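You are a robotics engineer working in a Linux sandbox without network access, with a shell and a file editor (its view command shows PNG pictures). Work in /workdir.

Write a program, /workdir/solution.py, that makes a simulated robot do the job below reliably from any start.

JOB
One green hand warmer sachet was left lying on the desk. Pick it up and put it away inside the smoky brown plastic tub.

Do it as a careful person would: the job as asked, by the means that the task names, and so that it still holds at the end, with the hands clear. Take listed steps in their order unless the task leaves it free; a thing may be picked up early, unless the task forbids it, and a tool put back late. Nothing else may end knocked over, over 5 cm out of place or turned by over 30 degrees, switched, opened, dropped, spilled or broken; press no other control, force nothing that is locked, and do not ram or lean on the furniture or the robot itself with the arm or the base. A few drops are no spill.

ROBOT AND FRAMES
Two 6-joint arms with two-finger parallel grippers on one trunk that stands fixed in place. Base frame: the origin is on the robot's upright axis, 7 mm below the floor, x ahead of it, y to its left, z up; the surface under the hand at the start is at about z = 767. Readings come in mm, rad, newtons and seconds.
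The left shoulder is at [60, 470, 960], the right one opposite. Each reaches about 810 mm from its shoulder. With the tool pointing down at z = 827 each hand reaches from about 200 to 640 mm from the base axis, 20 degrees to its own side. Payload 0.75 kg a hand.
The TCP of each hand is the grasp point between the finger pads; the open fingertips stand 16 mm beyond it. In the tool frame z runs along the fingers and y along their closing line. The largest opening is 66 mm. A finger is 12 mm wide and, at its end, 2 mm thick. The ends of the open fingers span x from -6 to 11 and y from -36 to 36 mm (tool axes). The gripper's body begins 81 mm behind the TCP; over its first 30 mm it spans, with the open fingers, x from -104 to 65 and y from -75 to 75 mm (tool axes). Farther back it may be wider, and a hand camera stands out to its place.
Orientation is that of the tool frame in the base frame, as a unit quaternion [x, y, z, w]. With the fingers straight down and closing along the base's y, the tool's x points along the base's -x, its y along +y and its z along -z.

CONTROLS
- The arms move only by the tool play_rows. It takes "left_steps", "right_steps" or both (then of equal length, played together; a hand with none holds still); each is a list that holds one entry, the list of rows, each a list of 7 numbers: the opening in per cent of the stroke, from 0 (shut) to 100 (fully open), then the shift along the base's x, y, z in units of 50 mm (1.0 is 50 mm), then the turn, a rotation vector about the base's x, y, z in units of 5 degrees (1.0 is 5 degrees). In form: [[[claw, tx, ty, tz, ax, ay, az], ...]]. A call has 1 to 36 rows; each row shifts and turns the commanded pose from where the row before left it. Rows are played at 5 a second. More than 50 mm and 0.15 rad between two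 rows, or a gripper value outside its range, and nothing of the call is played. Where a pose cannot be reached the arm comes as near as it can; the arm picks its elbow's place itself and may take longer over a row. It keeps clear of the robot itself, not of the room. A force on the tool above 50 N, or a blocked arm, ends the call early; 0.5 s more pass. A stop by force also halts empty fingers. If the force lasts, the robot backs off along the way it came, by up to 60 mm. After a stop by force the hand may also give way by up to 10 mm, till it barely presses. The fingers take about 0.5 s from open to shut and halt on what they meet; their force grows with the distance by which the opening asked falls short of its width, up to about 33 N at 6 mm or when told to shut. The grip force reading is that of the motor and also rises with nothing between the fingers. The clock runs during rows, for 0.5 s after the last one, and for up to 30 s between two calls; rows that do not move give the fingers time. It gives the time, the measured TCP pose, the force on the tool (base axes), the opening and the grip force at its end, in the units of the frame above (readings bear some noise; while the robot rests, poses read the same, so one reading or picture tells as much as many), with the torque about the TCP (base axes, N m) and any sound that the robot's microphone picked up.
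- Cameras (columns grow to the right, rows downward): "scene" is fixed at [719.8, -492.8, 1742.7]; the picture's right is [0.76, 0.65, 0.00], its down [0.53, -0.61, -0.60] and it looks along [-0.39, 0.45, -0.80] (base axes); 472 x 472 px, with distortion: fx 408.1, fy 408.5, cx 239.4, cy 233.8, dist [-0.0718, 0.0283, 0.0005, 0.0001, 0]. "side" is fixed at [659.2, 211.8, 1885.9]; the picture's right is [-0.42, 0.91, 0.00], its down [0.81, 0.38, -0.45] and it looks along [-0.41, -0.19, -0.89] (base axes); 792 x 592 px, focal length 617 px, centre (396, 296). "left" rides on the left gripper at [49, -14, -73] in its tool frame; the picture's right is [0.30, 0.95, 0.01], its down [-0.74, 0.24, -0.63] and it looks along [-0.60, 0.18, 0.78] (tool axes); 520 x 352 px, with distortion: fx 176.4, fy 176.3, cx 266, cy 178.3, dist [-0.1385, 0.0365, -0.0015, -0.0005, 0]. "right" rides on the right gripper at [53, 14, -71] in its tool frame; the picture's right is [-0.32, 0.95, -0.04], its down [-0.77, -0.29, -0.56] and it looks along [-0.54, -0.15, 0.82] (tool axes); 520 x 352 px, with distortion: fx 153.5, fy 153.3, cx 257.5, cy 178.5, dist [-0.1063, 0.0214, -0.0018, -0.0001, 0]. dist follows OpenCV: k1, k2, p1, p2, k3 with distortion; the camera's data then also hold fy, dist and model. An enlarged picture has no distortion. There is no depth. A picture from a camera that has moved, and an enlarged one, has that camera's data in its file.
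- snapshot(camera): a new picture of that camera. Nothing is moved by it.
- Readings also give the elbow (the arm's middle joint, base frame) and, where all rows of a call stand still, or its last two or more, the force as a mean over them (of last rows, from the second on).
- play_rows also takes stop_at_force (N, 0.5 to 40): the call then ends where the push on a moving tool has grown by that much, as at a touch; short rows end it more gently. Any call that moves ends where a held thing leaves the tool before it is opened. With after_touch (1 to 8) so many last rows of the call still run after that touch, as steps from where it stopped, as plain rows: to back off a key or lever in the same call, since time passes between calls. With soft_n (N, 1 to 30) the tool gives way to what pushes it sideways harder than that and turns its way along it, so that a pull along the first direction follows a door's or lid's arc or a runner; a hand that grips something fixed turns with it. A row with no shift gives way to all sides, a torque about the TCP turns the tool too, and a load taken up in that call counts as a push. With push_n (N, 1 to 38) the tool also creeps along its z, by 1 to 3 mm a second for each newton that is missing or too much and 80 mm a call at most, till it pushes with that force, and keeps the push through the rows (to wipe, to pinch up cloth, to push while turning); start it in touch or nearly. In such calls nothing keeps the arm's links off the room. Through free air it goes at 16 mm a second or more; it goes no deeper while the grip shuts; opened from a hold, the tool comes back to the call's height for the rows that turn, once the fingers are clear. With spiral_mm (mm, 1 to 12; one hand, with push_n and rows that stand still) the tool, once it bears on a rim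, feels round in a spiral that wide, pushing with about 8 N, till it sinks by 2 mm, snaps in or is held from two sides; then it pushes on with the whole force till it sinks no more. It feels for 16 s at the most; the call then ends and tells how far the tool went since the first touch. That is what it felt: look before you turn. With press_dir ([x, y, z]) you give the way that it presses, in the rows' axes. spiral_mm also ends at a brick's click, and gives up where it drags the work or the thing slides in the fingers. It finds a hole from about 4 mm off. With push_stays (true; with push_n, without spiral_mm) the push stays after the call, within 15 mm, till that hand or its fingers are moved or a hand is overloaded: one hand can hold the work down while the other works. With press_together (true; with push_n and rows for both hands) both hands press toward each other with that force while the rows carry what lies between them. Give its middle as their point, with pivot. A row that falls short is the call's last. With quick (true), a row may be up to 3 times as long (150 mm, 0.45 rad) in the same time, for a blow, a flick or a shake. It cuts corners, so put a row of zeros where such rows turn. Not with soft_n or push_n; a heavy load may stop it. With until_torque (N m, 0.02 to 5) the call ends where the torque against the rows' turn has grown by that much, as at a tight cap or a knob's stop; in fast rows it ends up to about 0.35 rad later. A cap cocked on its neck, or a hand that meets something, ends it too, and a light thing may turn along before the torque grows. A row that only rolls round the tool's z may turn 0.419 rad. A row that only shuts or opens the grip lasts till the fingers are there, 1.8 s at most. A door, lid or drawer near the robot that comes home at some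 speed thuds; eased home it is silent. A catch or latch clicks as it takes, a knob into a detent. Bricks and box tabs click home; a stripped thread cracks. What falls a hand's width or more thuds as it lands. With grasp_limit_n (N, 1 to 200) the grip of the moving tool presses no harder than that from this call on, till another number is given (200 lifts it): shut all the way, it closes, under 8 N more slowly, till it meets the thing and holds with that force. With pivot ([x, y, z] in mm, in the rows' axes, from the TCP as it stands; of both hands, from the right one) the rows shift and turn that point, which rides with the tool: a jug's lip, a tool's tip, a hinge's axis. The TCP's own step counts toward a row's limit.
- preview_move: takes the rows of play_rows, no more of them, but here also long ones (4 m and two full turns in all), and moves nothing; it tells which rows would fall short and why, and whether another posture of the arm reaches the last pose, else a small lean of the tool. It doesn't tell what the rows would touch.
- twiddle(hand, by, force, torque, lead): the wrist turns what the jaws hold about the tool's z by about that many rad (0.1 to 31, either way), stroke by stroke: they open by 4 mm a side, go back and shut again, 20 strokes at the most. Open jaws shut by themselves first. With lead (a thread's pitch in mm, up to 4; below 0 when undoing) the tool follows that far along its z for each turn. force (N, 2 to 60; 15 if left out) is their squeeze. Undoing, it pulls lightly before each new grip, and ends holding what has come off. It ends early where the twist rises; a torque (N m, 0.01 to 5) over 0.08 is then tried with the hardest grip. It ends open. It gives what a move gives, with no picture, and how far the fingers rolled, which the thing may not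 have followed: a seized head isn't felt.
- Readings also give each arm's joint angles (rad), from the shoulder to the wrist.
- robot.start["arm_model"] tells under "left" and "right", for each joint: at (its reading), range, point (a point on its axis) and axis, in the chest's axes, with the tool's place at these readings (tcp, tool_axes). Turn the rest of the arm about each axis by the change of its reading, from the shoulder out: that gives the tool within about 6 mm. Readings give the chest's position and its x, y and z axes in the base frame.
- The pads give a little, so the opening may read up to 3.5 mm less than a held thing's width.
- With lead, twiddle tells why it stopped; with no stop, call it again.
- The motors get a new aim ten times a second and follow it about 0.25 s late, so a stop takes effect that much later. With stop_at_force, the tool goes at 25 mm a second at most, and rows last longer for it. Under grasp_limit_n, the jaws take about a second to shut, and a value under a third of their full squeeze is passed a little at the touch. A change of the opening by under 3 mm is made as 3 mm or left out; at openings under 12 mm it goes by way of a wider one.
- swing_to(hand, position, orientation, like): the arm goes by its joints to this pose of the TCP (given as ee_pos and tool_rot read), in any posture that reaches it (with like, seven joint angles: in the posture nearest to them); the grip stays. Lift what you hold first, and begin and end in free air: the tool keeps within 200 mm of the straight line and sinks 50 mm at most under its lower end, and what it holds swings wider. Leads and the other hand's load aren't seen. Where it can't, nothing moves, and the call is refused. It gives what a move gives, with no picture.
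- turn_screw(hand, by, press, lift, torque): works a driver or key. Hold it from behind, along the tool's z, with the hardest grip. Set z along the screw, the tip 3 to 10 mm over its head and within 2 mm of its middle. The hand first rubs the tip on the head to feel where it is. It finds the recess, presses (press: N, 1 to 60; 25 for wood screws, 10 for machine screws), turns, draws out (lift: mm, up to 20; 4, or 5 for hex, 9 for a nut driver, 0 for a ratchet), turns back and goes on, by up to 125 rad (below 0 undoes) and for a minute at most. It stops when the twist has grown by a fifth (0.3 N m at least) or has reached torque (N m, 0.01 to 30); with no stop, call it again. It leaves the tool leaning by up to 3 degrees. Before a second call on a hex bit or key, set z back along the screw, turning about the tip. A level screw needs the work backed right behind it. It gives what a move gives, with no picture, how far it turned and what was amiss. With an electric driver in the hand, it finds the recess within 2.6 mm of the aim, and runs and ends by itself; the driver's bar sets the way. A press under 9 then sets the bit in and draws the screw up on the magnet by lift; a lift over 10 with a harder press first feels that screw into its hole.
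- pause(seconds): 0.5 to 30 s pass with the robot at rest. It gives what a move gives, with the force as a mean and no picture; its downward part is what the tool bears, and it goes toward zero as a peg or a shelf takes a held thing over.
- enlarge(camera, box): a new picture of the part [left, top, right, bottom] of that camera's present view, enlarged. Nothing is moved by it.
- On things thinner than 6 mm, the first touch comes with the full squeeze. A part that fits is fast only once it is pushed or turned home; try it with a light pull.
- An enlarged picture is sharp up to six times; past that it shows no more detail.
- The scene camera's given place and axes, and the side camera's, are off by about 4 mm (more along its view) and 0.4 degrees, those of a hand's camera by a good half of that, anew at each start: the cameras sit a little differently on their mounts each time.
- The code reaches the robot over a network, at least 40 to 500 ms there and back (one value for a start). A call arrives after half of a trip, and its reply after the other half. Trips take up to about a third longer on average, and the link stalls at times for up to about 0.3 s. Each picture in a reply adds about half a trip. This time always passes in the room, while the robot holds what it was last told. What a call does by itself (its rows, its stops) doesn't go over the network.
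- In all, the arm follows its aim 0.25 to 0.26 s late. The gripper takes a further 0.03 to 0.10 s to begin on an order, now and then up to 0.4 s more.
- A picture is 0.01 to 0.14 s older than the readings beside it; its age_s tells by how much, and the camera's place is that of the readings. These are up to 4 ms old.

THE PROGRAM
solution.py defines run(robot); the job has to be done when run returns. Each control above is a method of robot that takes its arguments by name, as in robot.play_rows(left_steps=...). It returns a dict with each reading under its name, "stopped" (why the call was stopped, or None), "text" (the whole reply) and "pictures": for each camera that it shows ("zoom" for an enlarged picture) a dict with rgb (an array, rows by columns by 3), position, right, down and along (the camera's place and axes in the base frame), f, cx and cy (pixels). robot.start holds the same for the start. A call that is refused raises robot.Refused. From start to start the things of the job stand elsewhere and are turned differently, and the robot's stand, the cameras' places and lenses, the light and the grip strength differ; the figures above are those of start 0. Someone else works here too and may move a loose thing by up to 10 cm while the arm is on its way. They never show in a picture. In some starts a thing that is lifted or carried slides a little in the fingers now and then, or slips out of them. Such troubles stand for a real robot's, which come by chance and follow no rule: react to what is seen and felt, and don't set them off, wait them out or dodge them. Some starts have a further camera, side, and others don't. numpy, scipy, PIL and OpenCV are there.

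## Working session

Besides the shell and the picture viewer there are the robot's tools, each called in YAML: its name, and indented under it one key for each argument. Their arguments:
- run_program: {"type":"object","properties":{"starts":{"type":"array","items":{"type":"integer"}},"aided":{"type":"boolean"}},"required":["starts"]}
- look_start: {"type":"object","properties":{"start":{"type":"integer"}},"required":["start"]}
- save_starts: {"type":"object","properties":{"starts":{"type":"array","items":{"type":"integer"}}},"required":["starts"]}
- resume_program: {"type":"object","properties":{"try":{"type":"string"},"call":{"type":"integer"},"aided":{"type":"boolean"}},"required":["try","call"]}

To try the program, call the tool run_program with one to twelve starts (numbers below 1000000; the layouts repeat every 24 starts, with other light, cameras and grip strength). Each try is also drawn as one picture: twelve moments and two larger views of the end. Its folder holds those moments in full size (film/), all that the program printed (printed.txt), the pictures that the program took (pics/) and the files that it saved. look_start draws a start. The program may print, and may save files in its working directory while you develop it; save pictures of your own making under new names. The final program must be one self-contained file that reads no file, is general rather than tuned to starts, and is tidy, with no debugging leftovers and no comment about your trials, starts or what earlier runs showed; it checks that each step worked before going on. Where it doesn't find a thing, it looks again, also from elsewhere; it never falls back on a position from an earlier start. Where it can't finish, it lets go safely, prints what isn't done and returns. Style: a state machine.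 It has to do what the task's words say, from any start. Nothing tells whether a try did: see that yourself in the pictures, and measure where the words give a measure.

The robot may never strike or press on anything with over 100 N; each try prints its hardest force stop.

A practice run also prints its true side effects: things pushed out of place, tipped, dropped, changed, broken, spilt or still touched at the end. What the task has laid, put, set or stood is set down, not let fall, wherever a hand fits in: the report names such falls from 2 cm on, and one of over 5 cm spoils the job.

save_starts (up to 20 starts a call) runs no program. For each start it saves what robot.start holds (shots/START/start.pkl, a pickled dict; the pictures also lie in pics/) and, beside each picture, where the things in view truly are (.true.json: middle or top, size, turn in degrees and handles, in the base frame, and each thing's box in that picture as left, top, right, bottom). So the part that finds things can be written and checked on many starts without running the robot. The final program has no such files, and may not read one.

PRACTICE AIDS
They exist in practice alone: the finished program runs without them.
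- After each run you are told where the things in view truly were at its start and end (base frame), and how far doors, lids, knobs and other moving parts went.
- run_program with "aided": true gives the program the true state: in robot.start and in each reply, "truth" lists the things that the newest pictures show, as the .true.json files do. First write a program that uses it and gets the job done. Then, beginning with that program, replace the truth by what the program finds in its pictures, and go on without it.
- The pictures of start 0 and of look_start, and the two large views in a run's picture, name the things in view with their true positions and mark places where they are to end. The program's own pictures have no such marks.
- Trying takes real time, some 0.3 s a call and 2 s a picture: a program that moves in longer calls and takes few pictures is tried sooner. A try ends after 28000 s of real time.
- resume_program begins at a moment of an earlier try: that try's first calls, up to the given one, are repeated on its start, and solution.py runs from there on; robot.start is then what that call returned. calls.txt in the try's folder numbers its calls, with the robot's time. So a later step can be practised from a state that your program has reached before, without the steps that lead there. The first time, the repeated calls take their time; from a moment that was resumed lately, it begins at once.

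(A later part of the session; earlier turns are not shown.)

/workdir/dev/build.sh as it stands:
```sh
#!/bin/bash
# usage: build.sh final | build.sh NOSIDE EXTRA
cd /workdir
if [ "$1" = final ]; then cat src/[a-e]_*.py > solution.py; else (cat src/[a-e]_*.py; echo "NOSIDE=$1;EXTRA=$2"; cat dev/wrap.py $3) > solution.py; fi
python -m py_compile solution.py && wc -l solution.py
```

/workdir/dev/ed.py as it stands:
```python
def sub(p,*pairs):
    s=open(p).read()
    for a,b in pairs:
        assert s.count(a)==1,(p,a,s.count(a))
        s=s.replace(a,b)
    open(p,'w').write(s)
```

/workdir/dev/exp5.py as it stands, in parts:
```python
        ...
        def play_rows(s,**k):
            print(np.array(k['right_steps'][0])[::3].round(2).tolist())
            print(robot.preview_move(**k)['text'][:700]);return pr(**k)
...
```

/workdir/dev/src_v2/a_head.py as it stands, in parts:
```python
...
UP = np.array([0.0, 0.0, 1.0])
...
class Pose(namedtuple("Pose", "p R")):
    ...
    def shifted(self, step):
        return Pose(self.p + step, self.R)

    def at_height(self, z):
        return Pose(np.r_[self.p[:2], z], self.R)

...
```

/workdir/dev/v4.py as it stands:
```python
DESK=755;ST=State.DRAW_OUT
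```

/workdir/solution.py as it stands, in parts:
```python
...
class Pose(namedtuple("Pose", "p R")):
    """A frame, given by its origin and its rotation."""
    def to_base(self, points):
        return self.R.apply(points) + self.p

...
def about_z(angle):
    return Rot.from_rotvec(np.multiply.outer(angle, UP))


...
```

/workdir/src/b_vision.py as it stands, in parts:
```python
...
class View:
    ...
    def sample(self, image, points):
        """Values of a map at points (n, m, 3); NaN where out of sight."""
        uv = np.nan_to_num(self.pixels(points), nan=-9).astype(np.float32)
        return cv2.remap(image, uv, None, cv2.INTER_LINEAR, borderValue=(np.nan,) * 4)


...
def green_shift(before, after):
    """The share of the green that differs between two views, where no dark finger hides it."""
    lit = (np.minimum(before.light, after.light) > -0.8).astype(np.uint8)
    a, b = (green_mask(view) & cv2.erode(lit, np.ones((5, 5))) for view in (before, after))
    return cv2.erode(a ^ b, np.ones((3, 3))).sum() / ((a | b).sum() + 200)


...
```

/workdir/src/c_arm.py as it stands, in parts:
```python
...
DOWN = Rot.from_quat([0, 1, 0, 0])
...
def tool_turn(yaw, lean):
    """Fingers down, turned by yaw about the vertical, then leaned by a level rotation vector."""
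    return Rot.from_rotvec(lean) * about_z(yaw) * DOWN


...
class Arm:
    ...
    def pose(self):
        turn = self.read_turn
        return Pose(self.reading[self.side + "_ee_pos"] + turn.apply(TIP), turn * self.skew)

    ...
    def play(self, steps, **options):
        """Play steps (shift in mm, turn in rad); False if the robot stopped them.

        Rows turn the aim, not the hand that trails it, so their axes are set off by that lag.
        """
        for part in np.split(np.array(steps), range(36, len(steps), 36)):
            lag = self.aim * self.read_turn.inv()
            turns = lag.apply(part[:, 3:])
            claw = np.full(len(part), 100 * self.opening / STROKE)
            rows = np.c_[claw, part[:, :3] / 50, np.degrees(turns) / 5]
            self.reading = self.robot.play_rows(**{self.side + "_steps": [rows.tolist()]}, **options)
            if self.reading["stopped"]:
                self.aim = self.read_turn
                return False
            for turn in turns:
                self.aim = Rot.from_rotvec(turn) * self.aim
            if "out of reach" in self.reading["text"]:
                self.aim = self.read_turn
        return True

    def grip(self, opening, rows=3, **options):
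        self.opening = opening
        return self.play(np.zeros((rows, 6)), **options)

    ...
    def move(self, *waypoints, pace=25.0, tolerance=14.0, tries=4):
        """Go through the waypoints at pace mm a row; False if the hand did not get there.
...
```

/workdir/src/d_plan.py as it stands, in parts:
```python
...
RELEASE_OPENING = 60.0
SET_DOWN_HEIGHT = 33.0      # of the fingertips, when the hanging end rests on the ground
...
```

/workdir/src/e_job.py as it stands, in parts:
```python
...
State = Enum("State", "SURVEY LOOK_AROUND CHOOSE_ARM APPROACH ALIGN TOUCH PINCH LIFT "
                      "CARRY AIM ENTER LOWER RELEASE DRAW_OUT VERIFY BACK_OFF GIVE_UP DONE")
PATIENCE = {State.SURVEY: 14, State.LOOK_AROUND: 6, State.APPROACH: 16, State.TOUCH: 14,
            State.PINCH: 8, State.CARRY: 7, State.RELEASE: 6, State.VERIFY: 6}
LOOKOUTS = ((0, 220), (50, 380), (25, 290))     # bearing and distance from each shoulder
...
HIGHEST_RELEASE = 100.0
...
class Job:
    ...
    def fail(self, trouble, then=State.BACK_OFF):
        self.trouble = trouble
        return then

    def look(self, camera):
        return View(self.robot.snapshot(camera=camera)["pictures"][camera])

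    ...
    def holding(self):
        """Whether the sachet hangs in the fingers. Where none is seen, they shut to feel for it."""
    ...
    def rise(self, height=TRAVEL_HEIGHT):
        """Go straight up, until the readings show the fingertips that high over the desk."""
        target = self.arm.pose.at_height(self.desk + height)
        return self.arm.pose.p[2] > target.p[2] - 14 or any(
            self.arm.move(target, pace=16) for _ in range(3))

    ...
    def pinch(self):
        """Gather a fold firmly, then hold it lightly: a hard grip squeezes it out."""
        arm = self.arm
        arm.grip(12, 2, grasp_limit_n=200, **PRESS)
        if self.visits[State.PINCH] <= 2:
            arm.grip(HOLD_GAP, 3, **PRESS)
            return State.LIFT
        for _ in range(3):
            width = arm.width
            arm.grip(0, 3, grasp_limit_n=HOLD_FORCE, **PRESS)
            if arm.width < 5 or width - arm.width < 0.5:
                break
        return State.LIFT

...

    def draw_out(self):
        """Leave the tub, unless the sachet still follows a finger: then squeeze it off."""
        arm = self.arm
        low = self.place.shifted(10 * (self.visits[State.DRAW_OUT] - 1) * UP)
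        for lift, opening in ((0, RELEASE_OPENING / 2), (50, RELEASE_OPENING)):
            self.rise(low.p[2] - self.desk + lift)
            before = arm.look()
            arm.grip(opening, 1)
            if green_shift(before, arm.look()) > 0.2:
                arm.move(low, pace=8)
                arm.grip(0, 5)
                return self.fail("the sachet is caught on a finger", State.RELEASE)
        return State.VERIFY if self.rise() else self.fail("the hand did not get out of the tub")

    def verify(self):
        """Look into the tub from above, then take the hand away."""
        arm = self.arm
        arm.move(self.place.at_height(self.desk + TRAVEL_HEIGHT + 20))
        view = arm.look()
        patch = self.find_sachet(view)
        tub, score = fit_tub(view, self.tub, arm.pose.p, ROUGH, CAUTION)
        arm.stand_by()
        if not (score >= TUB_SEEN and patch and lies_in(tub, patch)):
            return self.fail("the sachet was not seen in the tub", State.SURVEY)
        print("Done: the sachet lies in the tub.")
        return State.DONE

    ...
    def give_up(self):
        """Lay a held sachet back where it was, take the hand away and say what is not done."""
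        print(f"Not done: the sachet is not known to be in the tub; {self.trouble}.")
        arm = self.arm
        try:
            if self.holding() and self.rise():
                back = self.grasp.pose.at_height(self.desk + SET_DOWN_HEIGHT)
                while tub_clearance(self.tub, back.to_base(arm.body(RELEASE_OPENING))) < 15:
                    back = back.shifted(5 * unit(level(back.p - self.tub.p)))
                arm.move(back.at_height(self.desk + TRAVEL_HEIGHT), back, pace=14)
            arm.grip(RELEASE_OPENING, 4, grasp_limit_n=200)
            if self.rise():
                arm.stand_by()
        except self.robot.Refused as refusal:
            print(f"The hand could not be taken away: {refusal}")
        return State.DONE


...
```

View /workdir/dev/m.png

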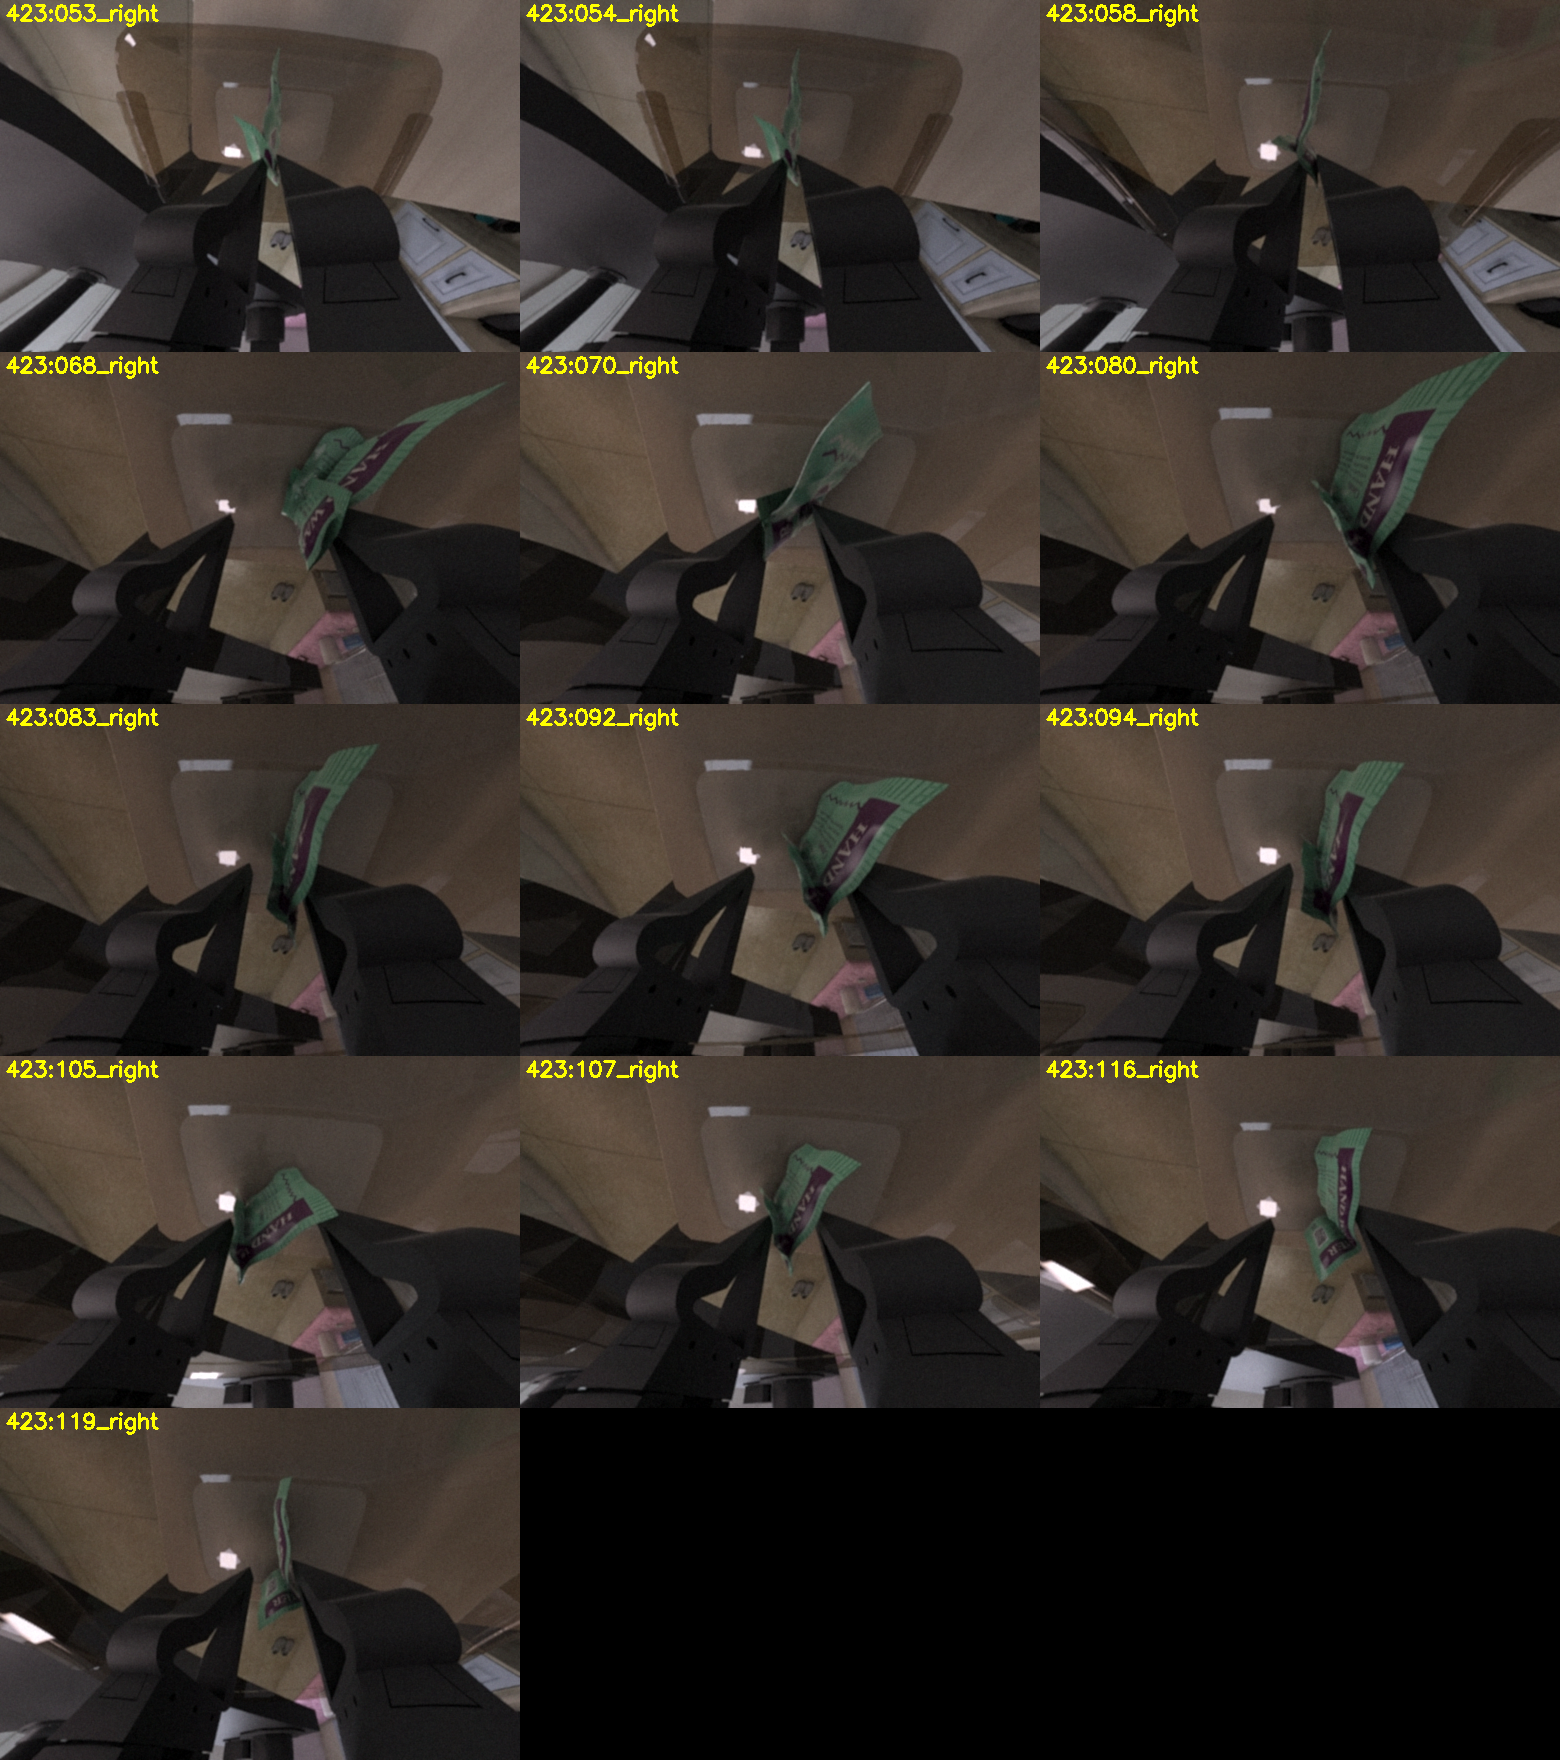

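```bash
cd /workdir && for s in 424 429 431; do echo == $s; sed -n '/^LOWER/,$p' runs/051_start$s/log.txt | sed -E 's/ F \[[^]]*\]//; s/\[0\. 0\. 0\.\] //' | awk '/ w (11|12|21|22|33|34|45|46)\./{next}{print}' | cut -c1-150; done
```

```text
== 424
LOWER
  moved False 0.46/0.25[0 0] 0.61/0.33[0 0]
    38 r 53.2 [  0.    1.  -53.2] -> [492.5, 68.0, 789.5] w 7.6 0.6  S [495.0, 89.0, 777.0] T [477.0, 54.0, 812.0]
  AT [ 34.6 -11.8  34.5] over desk 28
  tail [ -1.  17. -17. -17.] lowest 10.797938212364102
RELEASE
    43 r 61.0 -> [492.5, 68.0, 789.5] w 59.8 0.1  S [487.0, 83.0, 773.0] T [477.0, 54.0, 812.0]
DRAW_OUT
    45 r 62.5 -> [492.5, 67.9, 789.5] w 29.8 0.0  S [492.0, 85.0, 776.0] T [477.0, 54.0, 812.0]
  shift 0.29
    47 r 64.0 [ 0.8  1.2 -1.5] -> [493.7, 69.9, 790.7] w 29.8 0.1  S [493.0, 86.0, 776.0] T [477.0, 54.0, 812.0]
    48 r 66.0 -> [492.4, 69.4, 787.1] w 1.6 25.2  S [497.0, 90.0, 774.0] T [477.0, 54.0, 812.0]
  FAIL the sachet is caught on a finger
RELEASE
    53 r 72.3 -> [492.3, 69.3, 787.1] w 59.8 0.1  S [492.0, 81.0, 766.0] T [477.0, 54.0, 812.0]
DRAW_OUT
    55 r 74.0 -> [492.3, 69.3, 787.1] w 29.8 0.1  S [495.0, 85.0, 770.0] T [477.0, 54.0, 812.0]
  shift 0.29
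    57 r 75.7 [ 1.  -0.2 10.9] -> [492.3, 68.8, 791.5] w 29.8 0.1  S [495.0, 85.0, 773.0] T [477.0, 54.0, 812.0]
    58 r 77.6 -> [492.1, 68.9, 792.1] w 1.6 25.2  S [500.0, 88.0, 777.0] T [477.0, 54.0, 812.0]
  FAIL the sachet is caught on a finger
RELEASE
    63 r 85.2 -> [492.1, 68.9, 792.0] w 59.8 0.7  S [495.0, 81.0, 767.0] T [477.0, 54.0, 812.0]
DRAW_OUT
    64 r 86.6 [ 0.   0.  16.1] -> [491.2, 67.3, 796.7] w 59.8 0.5  S [495.0, 81.0, 768.0] T [477.0, 54.0, 812.0]
    66 r 88.1 -> [491.2, 67.3, 796.5] w 29.8 0.2  S [498.0, 87.0, 769.0] T [477.0, 54.0, 812.0]
  shift 0.26
    68 r 89.8 [ 2.1  1.8 11.5] -> [491.1, 68.8, 798.4] w 29.8 0.5  S [498.0, 88.0, 770.0] T [477.0, 54.0, 812.0]
    69 r 91.7 -> [491.4, 69.1, 798.7] w 0.0 19.7  S [494.0, 79.0, 762.0] T [477.0, 54.0, 812.0]
  FAIL the sachet is caught on a finger
RELEASE
    74 r 98.7 -> [491.0, 68.4, 798.6] w 60.0 0.0  S [494.0, 79.0, 762.0] T [477.0, 54.0, 812.0]
DRAW_OUT
    75 r 100.1 [-0.  -0.1 19.5] -> [492.7, 70.7, 817.4] w 60.0 0.1  S [494.0, 79.0, 762.0] T [477.0, 54.0, 812.0]
    77 r 101.8 -> [492.5, 70.2, 819.7] w 30.0 0.0  S [494.0, 79.0, 762.0] T [477.0, 54.0, 812.0]
  shift 0.01
    79 r 103.9 [-0.4 -0.5 48. ] -> [493.1, 71.0, 866.3] w 30.0 0.0  S [494.0, 79.0, 762.0] T [477.0, 54.0, 812.0]
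    81 r 105.4 -> [493.5, 71.4, 866.5] w 60.0 0.0  S [494.0, 79.0, 762.0] T [477.0, 54.0, 812.0]
  shift 0.00
    83 r 108.1 [ -1.1  -1.4 103.6] -> [496.0, 74.3, 966.6] w 60.0 0.1  S [494.0, 79.0, 762.0] T [477.0, 54.0, 812.0]
VERIFY
    84 r 109.4 [-4.4 -7.4 23.3] -> [491.8, 69.6, 994.1] w 60.0 0.1  S [494.0, 79.0, 762.0] T [477.0, 54.0, 812.0]
  sachet 85 [489.2  89.7 751.2] share 0.93 tips [24.8 27.5]
    86 r 115.6 [-209.2 -539.6  151.8] -> [286.0, -471.5, 1173.6] w 60.0 0.0  S [494.0, 79.0, 762.0] T [477.0, 54.0, 812.0]
PATH sur cho R app ali tou pin lif car aim ent low 28 rel dra 0.29 ! rel dra 0.29 ! rel dra 0.26 ! rel dra 0.01 0.00 ver
== 429
LOWER
  moved False 0.36/0.23[0 0] 0.38/0.25[0 0]
    68 r 98.9 [  0.4   0.2 -48.6] -> [370.7, 113.9, 812.7] w 7.2 0.2  S [367.0, 123.0, 797.0] T [355.0, 100.0, 830.0]
  AT [23.7 -5.4 33.7] over desk 29
  tail [  6.6  21.6  -1.4 -10.4] lowest 7.772393189514673
RELEASE
    73 r 103.6 -> [371.1, 113.8, 809.1] w 60.3 0.0  S [352.0, 109.0, 787.0] T [355.0, 100.0, 830.0]
DRAW_OUT
    75 r 104.8 -> [371.2, 113.9, 809.6] w 30.2 0.0  S [362.0, 118.0, 790.0] T [355.0, 100.0, 830.0]
  shift 0.39
    77 r 105.9 [ 0.1 -0.2  2.4] -> [369.7, 111.2, 798.2] w 30.2 0.1  S [361.0, 116.0, 783.0] T [355.0, 100.0, 830.0]
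    78 r 106.9 [ 1.6  2.5 13.8] -> [370.3, 112.1, 803.1] w 30.2 0.1  S [361.0, 117.0, 785.0] T [355.0, 100.0, 830.0]
    79 r 108.7 -> [370.3, 112.1, 803.1] w 1.4 29.7  S [365.0, 122.0, 790.0] T [355.0, 100.0, 830.0]
  FAIL the sachet is caught on a finger
RELEASE
    84 r 113.1 -> [370.3, 112.1, 803.1] w 59.4 0.1  S [351.0, 108.0, 783.0] T [355.0, 100.0, 830.0]
DRAW_OUT
    85 r 114.3 [-0.1 -0.1 18.9] -> [371.1, 113.2, 820.0] w 59.4 0.1  S [349.0, 107.0, 795.0] T [355.0, 100.0, 830.0]
    87 r 115.4 -> [370.2, 111.9, 820.6] w 29.6 0.0  S [357.0, 114.0, 799.0] T [355.0, 100.0, 830.0]
  shift 0.45
    89 r 116.6 [1.1 1.7 1.4] -> [372.3, 115.3, 832.5] w 29.6 0.1  S [358.0, 116.0, 810.0] T [355.0, 100.0, 830.0]
    90 r 118.4 -> [372.2, 115.6, 830.4] w 1.2 29.8  S [365.0, 126.0, 814.0] T [354.0, 102.0, 830.0]
  FAIL the sachet is caught on a finger
RELEASE
    95 r 123.3 -> [372.2, 116.0, 833.8] w 60.0 0.0  S [351.0, 112.0, 803.0] T [354.0, 102.0, 830.0]
DRAW_OUT
    97 r 124.5 -> [372.2, 116.0, 833.8] w 30.2 0.2  S [359.0, 120.0, 808.0] T [354.0, 102.0, 830.0]
  shift 0.57
    99 r 125.6 [-0.9 -2.5 -1.8] -> [370.6, 112.3, 825.1] w 30.2 0.0  S [357.0, 117.0, 801.0] T [354.0, 102.0, 830.0]
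    100 r 127.4 -> [370.6, 112.2, 825.2] w 1.2 30.0  S [363.0, 124.0, 807.0] T [354.0, 102.0, 830.0]
  FAIL the sachet is caught on a finger
RELEASE
    105 r 132.4 -> [369.6, 111.5, 820.5] w 60.3 0.1  S [368.0, 134.0, 781.0] T [354.0, 102.0, 830.0]
DRAW_OUT
    106 r 133.6 [-0.  -0.1 21.5] -> [370.1, 112.7, 840.4] w 60.3 0.2  S [368.0, 134.0, 781.0] T [354.0, 102.0, 830.0]
    108 r 134.7 -> [370.3, 112.7, 842.4] w 30.2 0.1  S [368.0, 134.0, 781.0] T [354.0, 102.0, 830.0]
  shift 0.01
    110 r 136.4 [-0.4 -0.8 49.2] -> [372.3, 115.1, 886.6] w 30.2 0.1  S [368.0, 134.0, 781.0] T [354.0, 102.0, 830.0]
    112 r 137.6 -> [372.0, 114.9, 890.6] w 60.3 0.1  S [368.0, 134.0, 781.0] T [354.0, 102.0, 830.0]
  shift 0.03
    114 r 139.9 [ -1.1  -2.  100.9] -> [373.4, 117.1, 987.9] w 60.3 0.1  S [368.0, 134.0, 781.0] T [354.0, 102.0, 830.0]
VERIFY
    115 r 141.1 [-3.8 -6.7 23.4] -> [370.5, 111.0, 1017.8] w 60.3 0.0  S [368.0, 134.0, 781.0] T [354.0, 102.0, 830.0]
  sachet 116 [362.2 148.8 772.2] share 0.76 tips [ 2.  21.4]
    117 r 147.1 [ -88.1 -580.8  128.2] -> [284.1, -470.5, 1173.5] w 60.3 0.0  S [368.0, 134.0, 781.0] T [354.0, 102.0, 830.0]
PATH sur cho R app ali tou pin lif car ! bac sur cho R app ali tou pin lif car aim ent low 29 rel dra 0.39 ! rel dra 0.45 ! rel dra 0.57 ! rel dra 0.0
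== 431
LOWER
  moved False 0.17/0.18[-42 -42] 0.48/0.24[0 0]
    38 r 49.3 [  0.4   1.7 -48.4] -> [414.6, 119.3, 809.5] w 8.4 3.9  S [426.0, 127.0, 792.0] T [401.0, 91.0, 821.0]
  AT [34.1 -6.1 33.9] over desk 32
  tail [ 28.6   8.6 -14.4  13.6] lowest 3.513874449740115
RELEASE
    39 r 50.8 -> [414.6, 119.4, 809.5] w 10.7 2.6  S [426.0, 126.0, 792.0] T [401.0, 91.0, 821.0]
    43 r 54.9 -> [415.1, 121.5, 809.8] w 60.0 0.0  S [420.0, 125.0, 787.0] T [401.0, 91.0, 821.0]
DRAW_OUT
    45 r 56.2 -> [415.5, 120.8, 809.8] w 30.2 0.2  S [426.0, 132.0, 793.0] T [404.0, 97.0, 821.0]
  shift 0.53
    47 r 57.5 [ 0.1  0.1 -1.2] -> [414.6, 121.4, 809.2] w 30.2 0.1  S [425.0, 132.0, 793.0] T [404.0, 97.0, 821.0]
    48 r 63.9 -> [414.8, 121.5, 809.1] w 2.6 7.9  S [423.0, 129.0, 790.0] T [404.0, 97.0, 821.0]
  FAIL the sachet is caught on a finger
RELEASE
    53 r 73.7 -> [415.1, 121.6, 808.6] w 60.6 0.5  S [421.0, 131.0, 779.0] T [405.0, 105.0, 821.0]
DRAW_OUT
    55 r 74.9 -> [414.9, 121.6, 806.0] w 30.4 0.4  S [425.0, 136.0, 784.0] T [405.0, 105.0, 821.0]
  shift 0.55
    57 r 76.8 [ 0.7 -0.7 12.6] -> [414.7, 118.7, 807.9] w 29.6 0.7  S [425.0, 134.0, 785.0] T [405.0, 105.0, 821.0]
    58 r 79.3 -> [415.3, 119.0, 811.5] w 1.4 32.6  S [425.0, 129.0, 786.0] T [405.0, 105.0, 821.0]
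  FAIL the sachet is caught on a finger
RELEASE
    63 r 89.2 -> [415.3, 119.3, 811.4] w 59.4 0.1  S [419.0, 132.0, 778.0] T [406.0, 108.0, 821.0]
DRAW_OUT
    64 r 90.5 [-0.1 -0.2 17.2] -> [413.9, 117.1, 809.8] w 59.4 0.0  S [419.0, 132.0, 778.0] T [406.0, 108.0, 821.0]
    65 r 91.5 [ 1.3  2.  18.8] -> [415.0, 119.1, 829.2] w 59.4 0.0  S [419.0, 132.0, 778.0] T [406.0, 108.0, 821.0]
    67 r 92.8 -> [414.5, 118.4, 829.3] w 30.4 0.1  S [419.0, 132.0, 778.0] T [406.0, 108.0, 821.0]
  shift 0.10
    69 r 94.6 [-0.3 -0.5 49.1] -> [415.8, 120.2, 872.8] w 30.4 0.0  S [419.0, 132.0, 778.0] T [406.0, 108.0, 821.0]
    71 r 96.0 -> [415.4, 120.1, 873.3] w 59.4 0.1  S [419.0, 132.0, 778.0] T [406.0, 108.0, 821.0]
  shift 0.06
    73 r 98.7 [ -1.1  -1.9 112.3] -> [417.1, 124.9, 989.7] w 59.4 0.0  S [419.0, 132.0, 778.0] T [406.0, 108.0, 821.0]
VERIFY
    74 r 99.9 [-3.  -6.6 15.5] -> [414.7, 119.8, 1006.2] w 59.4 0.1  S [419.0, 132.0, 778.0] T [406.0, 108.0, 821.0]
  sachet 75 [406.7 150.  767.5] share 0.93 tips [ 4.6 28.4]
    76 r 106.0 [-132.2 -589.7  139.9] -> [286.6, -470.6, 1177.9] w 59.4 0.0  S [419.0, 132.0, 778.0] T [406.0, 108.0, 821.0]
PATH sur cho R app ali tou pin lif car aim ent low 32 rel dra 0.53 ! rel dra 0.55 ! rel dra 0.10 0.06 ver
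```

```bash
cd /workdir && cat dev/x_snag.py dev/v4.py; for s in 423 424 429 431; do grep "place" runs/051_start$s/log.txt | tail -1; done; sed -n 66,76p runs/051_start423/calls.txt | cut -c1-150; cat dev/ed.py
```

```text
def run(robot):
    robot.start["pictures"]={c:robot.snapshot(camera=c)["pictures"][c] for c in("right","left","scene")}
    robot.start.setdefault("arm_model",{"right":{"point":[0,[60,-470,0]]},"left":{"point":[0,[60,470,0]]}})
    job=Job(Spy(robot));arm=job.arm;job.desk=DESK;t=job.robot.T['smoky brown tub']
    job.tub=Pose(level(t['centre'])+DESK*UP,about_z(np.radians(t['yaw'])));job.place=arm.pose;arm.opening=arm.width;job.expected=job.tub.p
    st=ST
    while st is not State.DONE and len(PATH)<40:
        job.visits[st]+=1;st=getattr(job,st.name.lower())()
    print(*PATH)
DESK=755;ST=State.DRAW_OUT
  place [-0. -0. 33.] [-113.8    1.4   -4.2    0. ] desk 767 tubz 765
  place [ 36. -12.  33.] [-31.8  24.1 -17.6   0. ] desk 747 tubz 741
  place [24. -6. 33.] [-44.   16.3 -13.6   0. ] desk 768 tubz 764
  place [36. -6. 33.] [-34.4  23.6 -17.7   0. ] desk 763 tubz 762
66 90.2 s play_rows
67 91.4 s play_rows
68 92.5 s play_rows
69 93.7 s play_rows
70 93.9 s snapshot
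71 95.2 s play_rows
72 95.5 s snapshot
73 96.9 s play_rows
74 98.9 s play_rows
75 100.0 s play_rows
76 101.2 s play_rows
def sub(p,*pairs):
    s=open(p).read()
    for a,b in pairs:
        assert s.count(a)==1,(p,a,s.count(a))
        s=s.replace(a,b)
    open(p,'w').write(s)
```

```bash
cd /workdir && python - <<'E'
import sys; sys.path.insert(0,'dev')
from ed import sub
s=open('src/e_job.py').read()
a=s.index('    def draw_out(self):'); b=s.index('    def verify(self):')
new='''    def draw_out(self):
        """Leave the tub, unless the sachet still follows a finger: then squeeze it off.

        A sachet that stands on edge follows the fingers too, so in the end only the high test counts.
        """
        arm = self.arm
        low = self.place.at_height(max(self.place.p[2], self.desk + SET_DOWN_HEIGHT + 14))
        for lift in (0, 55) if self.visits[State.DRAW_OUT] <= 3 else (55,):
            arm.move(low.shifted(lift * UP), pace=12, tolerance=8, tries=2)
            before = arm.look()
            arm.grip(1.5 * RELEASE_OPENING - arm.opening, 1)
            if green_shift(before, arm.look()) > 0.2:
                arm.move(low, pace=8)
                arm.grip(0, 5)
                return self.fail("the sachet is caught on a finger", State.RELEASE)
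        return State.VERIFY if self.rise() else self.fail("the hand did not get out of the tub")

'''
open('src/e_job.py','w').write(s[:a]+new+s[b:])
sub('src/e_job.py',('State.RELEASE: 6','State.RELEASE: 8'),
 ('            if self.holding() and self.rise():\n                back','            if arm.pose.p[2] > self.desk + HIGHEST_RELEASE and self.holding() and self.rise():\n                back'))
sub('dev/x_snag.py',("job.desk=DESK;t=job.robot.T['smoky brown tub']","t=job.robot.T['smoky brown tub'];DESK=job.desk=t['centre'][2]-63"),
 ("job.place=arm.pose;arm.opening=arm.width","job.place=arm.pose.at_height(DESK+33);arm.opening=60 if arm.width>50 else arm.width"))
E
dev/build.sh 0 0 "dev/x_snag.py dev/v4.py"
```

```text
1056 solution.py
```

resume_program:
  try: "051_start423"
  call: 59
  aided: true

```text
start 423: the program ran to its end; ended at 140 s after 45 calls; force stops 0; side effects: none; picture: runs/052_start423/film.png
truly, at the start (base frame, mm): hand warmer sachet middle [559.0, -177.0, 773.0], turned 160.0 degrees; smoky brown tub middle [424.0, -4.0, 830.0], turned 140.0 degrees
truly, at the end (base frame, mm): hand warmer sachet middle [427.0, -1.0, 813.0]; smoky brown tub middle [427.0, -3.0, 830.0], turned 140.0 degrees
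truly, parts that move: side unit top drawer slides from 0 (shut) to 360 (open) mm: 0 at the start, 0 to 0 on the way, 0 at the end; desk fan speed dial turns from 0 (shut) to 120 (open) degrees: 0 at the start, 0 to 0 on the way, 0 at the end; side unit middle drawer slides from 0 (shut) to 360 (open) mm: 54.7 at the start, 54.7 to 54.7 on the way, 54.7 at the end; desk fan vanes turns from 0 (shut) to 180 (open) degrees: 0 at the start, 0 to 0 on the way, 0 at the end
Done: the sachet lies in the tub.
dra 0.49 ! rel dra 0.51 ! rel dra 0.62 ! rel dra 0.02 ver
```

resume_program:
  try: "051_start429"
  call: 73
  aided: true

```text
start 429: the program ran to its end; ended at 149 s after 46 calls; force stops 0; side effects: none; picture: runs/053_start429/film.png
truly, at the start (base frame, mm): hand warmer sachet middle [609.0, -107.0, 773.0], turned 59.0 degrees; smoky brown tub middle [355.0, 100.0, 830.0], turned 42.0 degrees
truly, at the end (base frame, mm): hand warmer sachet middle [365.0, 126.0, 780.0]; smoky brown tub middle [355.0, 100.0, 830.0], turned 42.0 degrees; desk lamp middle [605.0, 392.0, 997.0], turned -38.0 degrees
truly, parts that move: side unit top drawer slides from 0 (shut) to 360 (open) mm: 0 at the start, 0 to 0 on the way, 0 at the end; desk fan speed dial turns from 0 (shut) to 120 (open) degrees: 0 at the start, 0 to 0 on the way, 0 at the end; side unit middle drawer slides from 0 (shut) to 360 (open) mm: 0 at the start, 0 to 0 on the way, 0 at the end; desk fan vanes turns from 0 (shut) to 180 (open) degrees: 0 at the start, 0 to 0 on the way, 0 at the end; desk lamp switch slides from 0 (shut) to 2 (open) mm: -0 at the start, -0 to -0 on the way, -0 at the end
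Done: the sachet lies in the tub.
dra 0.41 ! rel dra 0.41 ! rel dra 0.43 ! rel dra 0.00 ver
```

resume_program:
  try: "048_start415"
  call: 73
  aided: true

```text
start 415: the program ran to its end; ended at 135 s after 26 calls; force stops 0; side effects: none; picture: runs/054_start415/film.png
truly, at the start (base frame, mm): hand warmer sachet middle [542.0, -62.0, 762.0], turned -27.0 degrees; smoky brown tub middle [351.0, 49.0, 820.0], turned 135.0 degrees
truly, at the end (base frame, mm): hand warmer sachet middle [362.0, 39.0, 768.0]; smoky brown tub middle [351.0, 49.0, 820.0], turned 135.0 degrees
truly, parts that move: side unit middle drawer slides from 0 (shut) to 360 (open) mm: 58.6 at the start, 58.6 to 58.6 on the way, 58.6 at the end; side unit top drawer slides from 0 (shut) to 360 (open) mm: 0 at the start, 0 to 0 on the way, 0 at the end
Done: the sachet lies in the tub.
dra 0.55 ! rel dra 0.01 0.00 ver
```

resume_program:
  try: "051_start431"
  call: 43
  aided: true

```text
start 431: the program ran to its end; ended at 102 s after 38 calls; force stops 0; side effects: none; picture: runs/055_start431/film.png
truly, at the start (base frame, mm): hand warmer sachet middle [599.0, -51.0, 763.0], turned 132.0 degrees; smoky brown tub middle [401.0, 91.0, 821.0], turned 51.0 degrees; lid middle [723.0, 208.0, 970.0], turned -61.0 degrees
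truly, at the end (base frame, mm): hand warmer sachet middle [422.0, 130.0, 773.0]; smoky brown tub middle [407.0, 107.0, 821.0], turned 50.0 degrees
truly, parts that move: side unit top drawer slides from 0 (shut) to 360 (open) mm: 0 at the start, 0 to 0 on the way, 0 at the end; desk fan speed dial turns from 0 (shut) to 120 (open) degrees: 0 at the start, 0 to 0 on the way, 0 at the end; desk fan vanes turns from 0 (shut) to 180 (open) degrees: 0 at the start, 0 to 0 on the way, 0 at the end; side unit middle drawer slides from 0 (shut) to 360 (open) mm: 0 at the start, 0 to 0 on the way, 0 at the end; desk lamp switch slides from 0 (shut) to 2 (open) mm: -0 at the start, -0 to -0 on the way, -0 at the end
Done: the sachet lies in the tub.
dra 0.51 ! rel dra 0.38 ! rel dra 0.14 0.11 ver
```

resume_program:
  try: "051_start424"
  call: 43
  aided: true

```text
start 424: the program ran to its end; ended at 81 s after 16 calls; force stops 0; side effects: none; picture: runs/056_start424/film.png
truly, at the start (base frame, mm): hand warmer sachet middle [648.0, -113.0, 754.0], turned 29.0 degrees; smoky brown tub middle [471.0, 46.0, 812.0], turned 57.0 degrees; lid middle [757.0, 183.0, 961.0], turned -98.0 degrees
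truly, at the end (base frame, mm): hand warmer sachet middle [489.0, 83.0, 764.0]; smoky brown tub middle [477.0, 54.0, 812.0], turned 57.0 degrees
truly, parts that move: side unit top drawer slides from 0 (shut) to 360 (open) mm: 0 at the start, 0 to 0 on the way, 0 at the end; desk fan speed dial turns from 0 (shut) to 120 (open) degrees: 0 at the start, 0 to 0 on the way, 0 at the end; desk fan vanes turns from 0 (shut) to 180 (open) degrees: 0 at the start, 0 to 0 on the way, 0 at the end; side unit middle drawer slides from 0 (shut) to 360 (open) mm: 0 at the start, 0 to 0 on the way, 0 at the end; desk lamp switch slides from 0 (shut) to 2 (open) mm: -0 at the start, -0 to -0 on the way, -0 at the end
Done: the sachet lies in the tub.
dra 0.02 0.00 ver
```

```bash
cd /workdir && python - <<'E'
import sys; sys.path.insert(0,'dev')
from ed import sub
sub('src/e_job.py',('State.RELEASE: 8','State.RELEASE: 10'),
 ('''        A sachet that stands on edge follows the fingers too, so in the end only the high test counts.
''','''        The fingers move as a test, low down and then higher up. A sachet that merely stands on
        edge between them follows too, so the low test is left out once it has failed often.
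'''),
 ('self.visits[State.DRAW_OUT] <= 3','self.visits[State.DRAW_OUT] <= 5'),
 ('arm.grip(1.5 * RELEASE_OPENING - arm.opening, 1)','arm.grip(RELEASE_OPENING / (2 if arm.opening == RELEASE_OPENING else 1), 1)'),
 ('''        """Gather a fold firmly, then hold it lightly: a hard grip squeezes it out."""
''','''        """Gather a fold firmly, then hold it lightly: a hard grip squeezes it out.

        The fingers keep a gap at first. If the fold does not stay in that, they shut softly.
        """
'''),
 ('''        """Lay a held sachet back where it was, take the hand away and say what is not done."""
''','''        """Say what is not done, lay a lifted sachet back where it was and take the hand away."""
'''))
E
dev/build.sh final; awk 'length>100{print FILENAME":"FNR": "length": "$0}' src/*.py; python -m pyflakes solution.py 2>&1 | head; for n in $(grep -oE '^(def|class) [A-Za-z_]+|^[A-Z_]+ =|^    def [a-z_]+' solution.py | sed -E 's/ *(def|class) //; s/ =//'); do c=$(grep -cw $n solution.py); [ $c -lt 2 ] && echo "once: $n"; done
```

```text
988 solution.py
src/b_vision.py:204: 103:     wall, beside = (view.sample(maps, (tub.to_base(points + side * normals) - pivot) @ turns + origins)
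src/c_arm.py:131: 101:             self.reading = self.robot.play_rows(**{self.side + "_steps": [rows.tolist()]}, **options)
src/c_arm.py:188: 102:         rest = Pose(self.shoulder + about_z(yaw).apply([distance, 0, 170]), tool_turn(yaw, [0, 0, 0]))
src/d_plan.py:18: 102:     """The pinch with both fingers on the sachet near one of its ends, or as close as reach allows."""
python3.13: No module named pyflakes
once: survey
once: look_around
once: choose_arm
once: approach
once: align
once: carry
once: enter
once: release
once: draw_out
once: verify
once: back_off
once: give_up
```

```bash
cd /workdir && python - <<'E'
import sys; sys.path.insert(0,'dev')
from ed import sub
sub('src/e_job.py',
 ('''        for lift in (0, 55) if self.visits[State.DRAW_OUT] <= 5 else (55,):
''','''        tests = [(0, RELEASE_OPENING / 2), (55, RELEASE_OPENING)]
        if self.visits[State.DRAW_OUT] > 5:
            tests = [(55, RELEASE_OPENING / 2)]
        for lift, opening in tests:
'''),
 ('arm.grip(RELEASE_OPENING / (2 if arm.opening == RELEASE_OPENING else 1), 1)','arm.grip(opening, 1)'))
sub('src/b_vision.py',('''    wall, beside = (view.sample(maps, (tub.to_base(points + side * normals) - pivot) @ turns + origins)
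                    for side in (-gap, gap))
''','''    sides = [tub.to_base(points + side * normals) - pivot for side in (-gap, gap)]
    wall, beside = (view.sample(maps, side @ turns + origins) for side in sides)
'''))
sub('src/c_arm.py',('''            rows = np.c_[claw, part[:, :3] / 50, np.degrees(turns) / 5]
            self.reading = self.robot.play_rows(**{self.side + "_steps": [rows.tolist()]}, **options)
''','''            rows = np.c_[claw, part[:, :3] / 50, np.degrees(turns) / 5].tolist()
            self.reading = self.robot.play_rows(**{self.side + "_steps": [rows]}, **options)
'''),
 ('''        rest = Pose(self.shoulder + about_z(yaw).apply([distance, 0, 170]), tool_turn(yaw, [0, 0, 0]))
''','''        rest = Pose(self.shoulder + about_z(yaw).apply([distance, 0, 170]), about_z(yaw) * DOWN)
'''))
sub('src/d_plan.py',('The pinch with both fingers on the sachet near one of its ends, or as close as reach allows.','The pinch with both fingers on the sachet, as near one of its ends as reach allows.'))
E
dev/build.sh final; awk 'length>100' solution.py; grep -n -A3 -B3 '^# ---' solution.py | head -60; grep -nE 'truth|open\(|pickle|start [0-9]|trial' solution.py
```

```text
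991 solution.py
22-TUB_HANDLES = (127.0, 42.0, 4.0)
23-
24-
25:# ---------------------------------------------------------------- geometry
26-
27-class Pose(namedtuple("Pose", "p R")):
28-    """A frame, given by its origin and its rotation."""
--
81-    return cv2.convexHull(np.ascontiguousarray(points, np.float32))[:, 0]
82-
83-
84:# ------------------------------------------------------------------ vision
85-
86-SLIDES = grid(range(-98, 99, 7), range(-98, 99, 7), [0], [0], [0], [0])
87-Sighting = namedtuple("Sighting", "pose score")
--
338-    x, y, _ = tub.to_local(patch.centre + np.outer([0, 20, 40], ray / ray[2])).T
339-    return rounded_distance(x, y, *TUB_FOOT).min() < 8
340-
341:# -------------------------------------------------------------------- arms
342-
343-DOWN = Rot.from_quat([0, 1, 0, 0])
344-TIP = np.array([2.5, 0.0, 16.0])        # middle of the fingertips, from the TCP
--
530-            self.move(self.pose.shifted(40 * UP), rest, pace=30, tolerance=45)
531-
532-
533:# ---------------------------------------------------------------- planning
534-
535-PINCH_OPENING = 60.0
536-HEM = 12.0                  # how far inside the sachet's end the outer finger comes down
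--
647-    return best
648-
649-
650:# ----------------------------------------------------------- state machine
651-
652-State = Enum("State", "SURVEY LOOK_AROUND CHOOSE_ARM APPROACH ALIGN TOUCH PINCH LIFT "
653-                      "CARRY AIM ENTER LOWER RELEASE DRAW_OUT VERIFY BACK_OFF GIVE_UP DONE")
300:        trials = rng.multivariate_normal(mean, cov, 1200)
301:        scores = tub_scores(view, tub, trials * spread, pivot, gap)
302:        best = np.argsort(caution * (trials ** 2).sum(1) - scores)[:60]
303:        mean, cov = trials[best].mean(0), 1.5 * np.cov(trials[best].T) + 1e-3 * np.eye(6)
```

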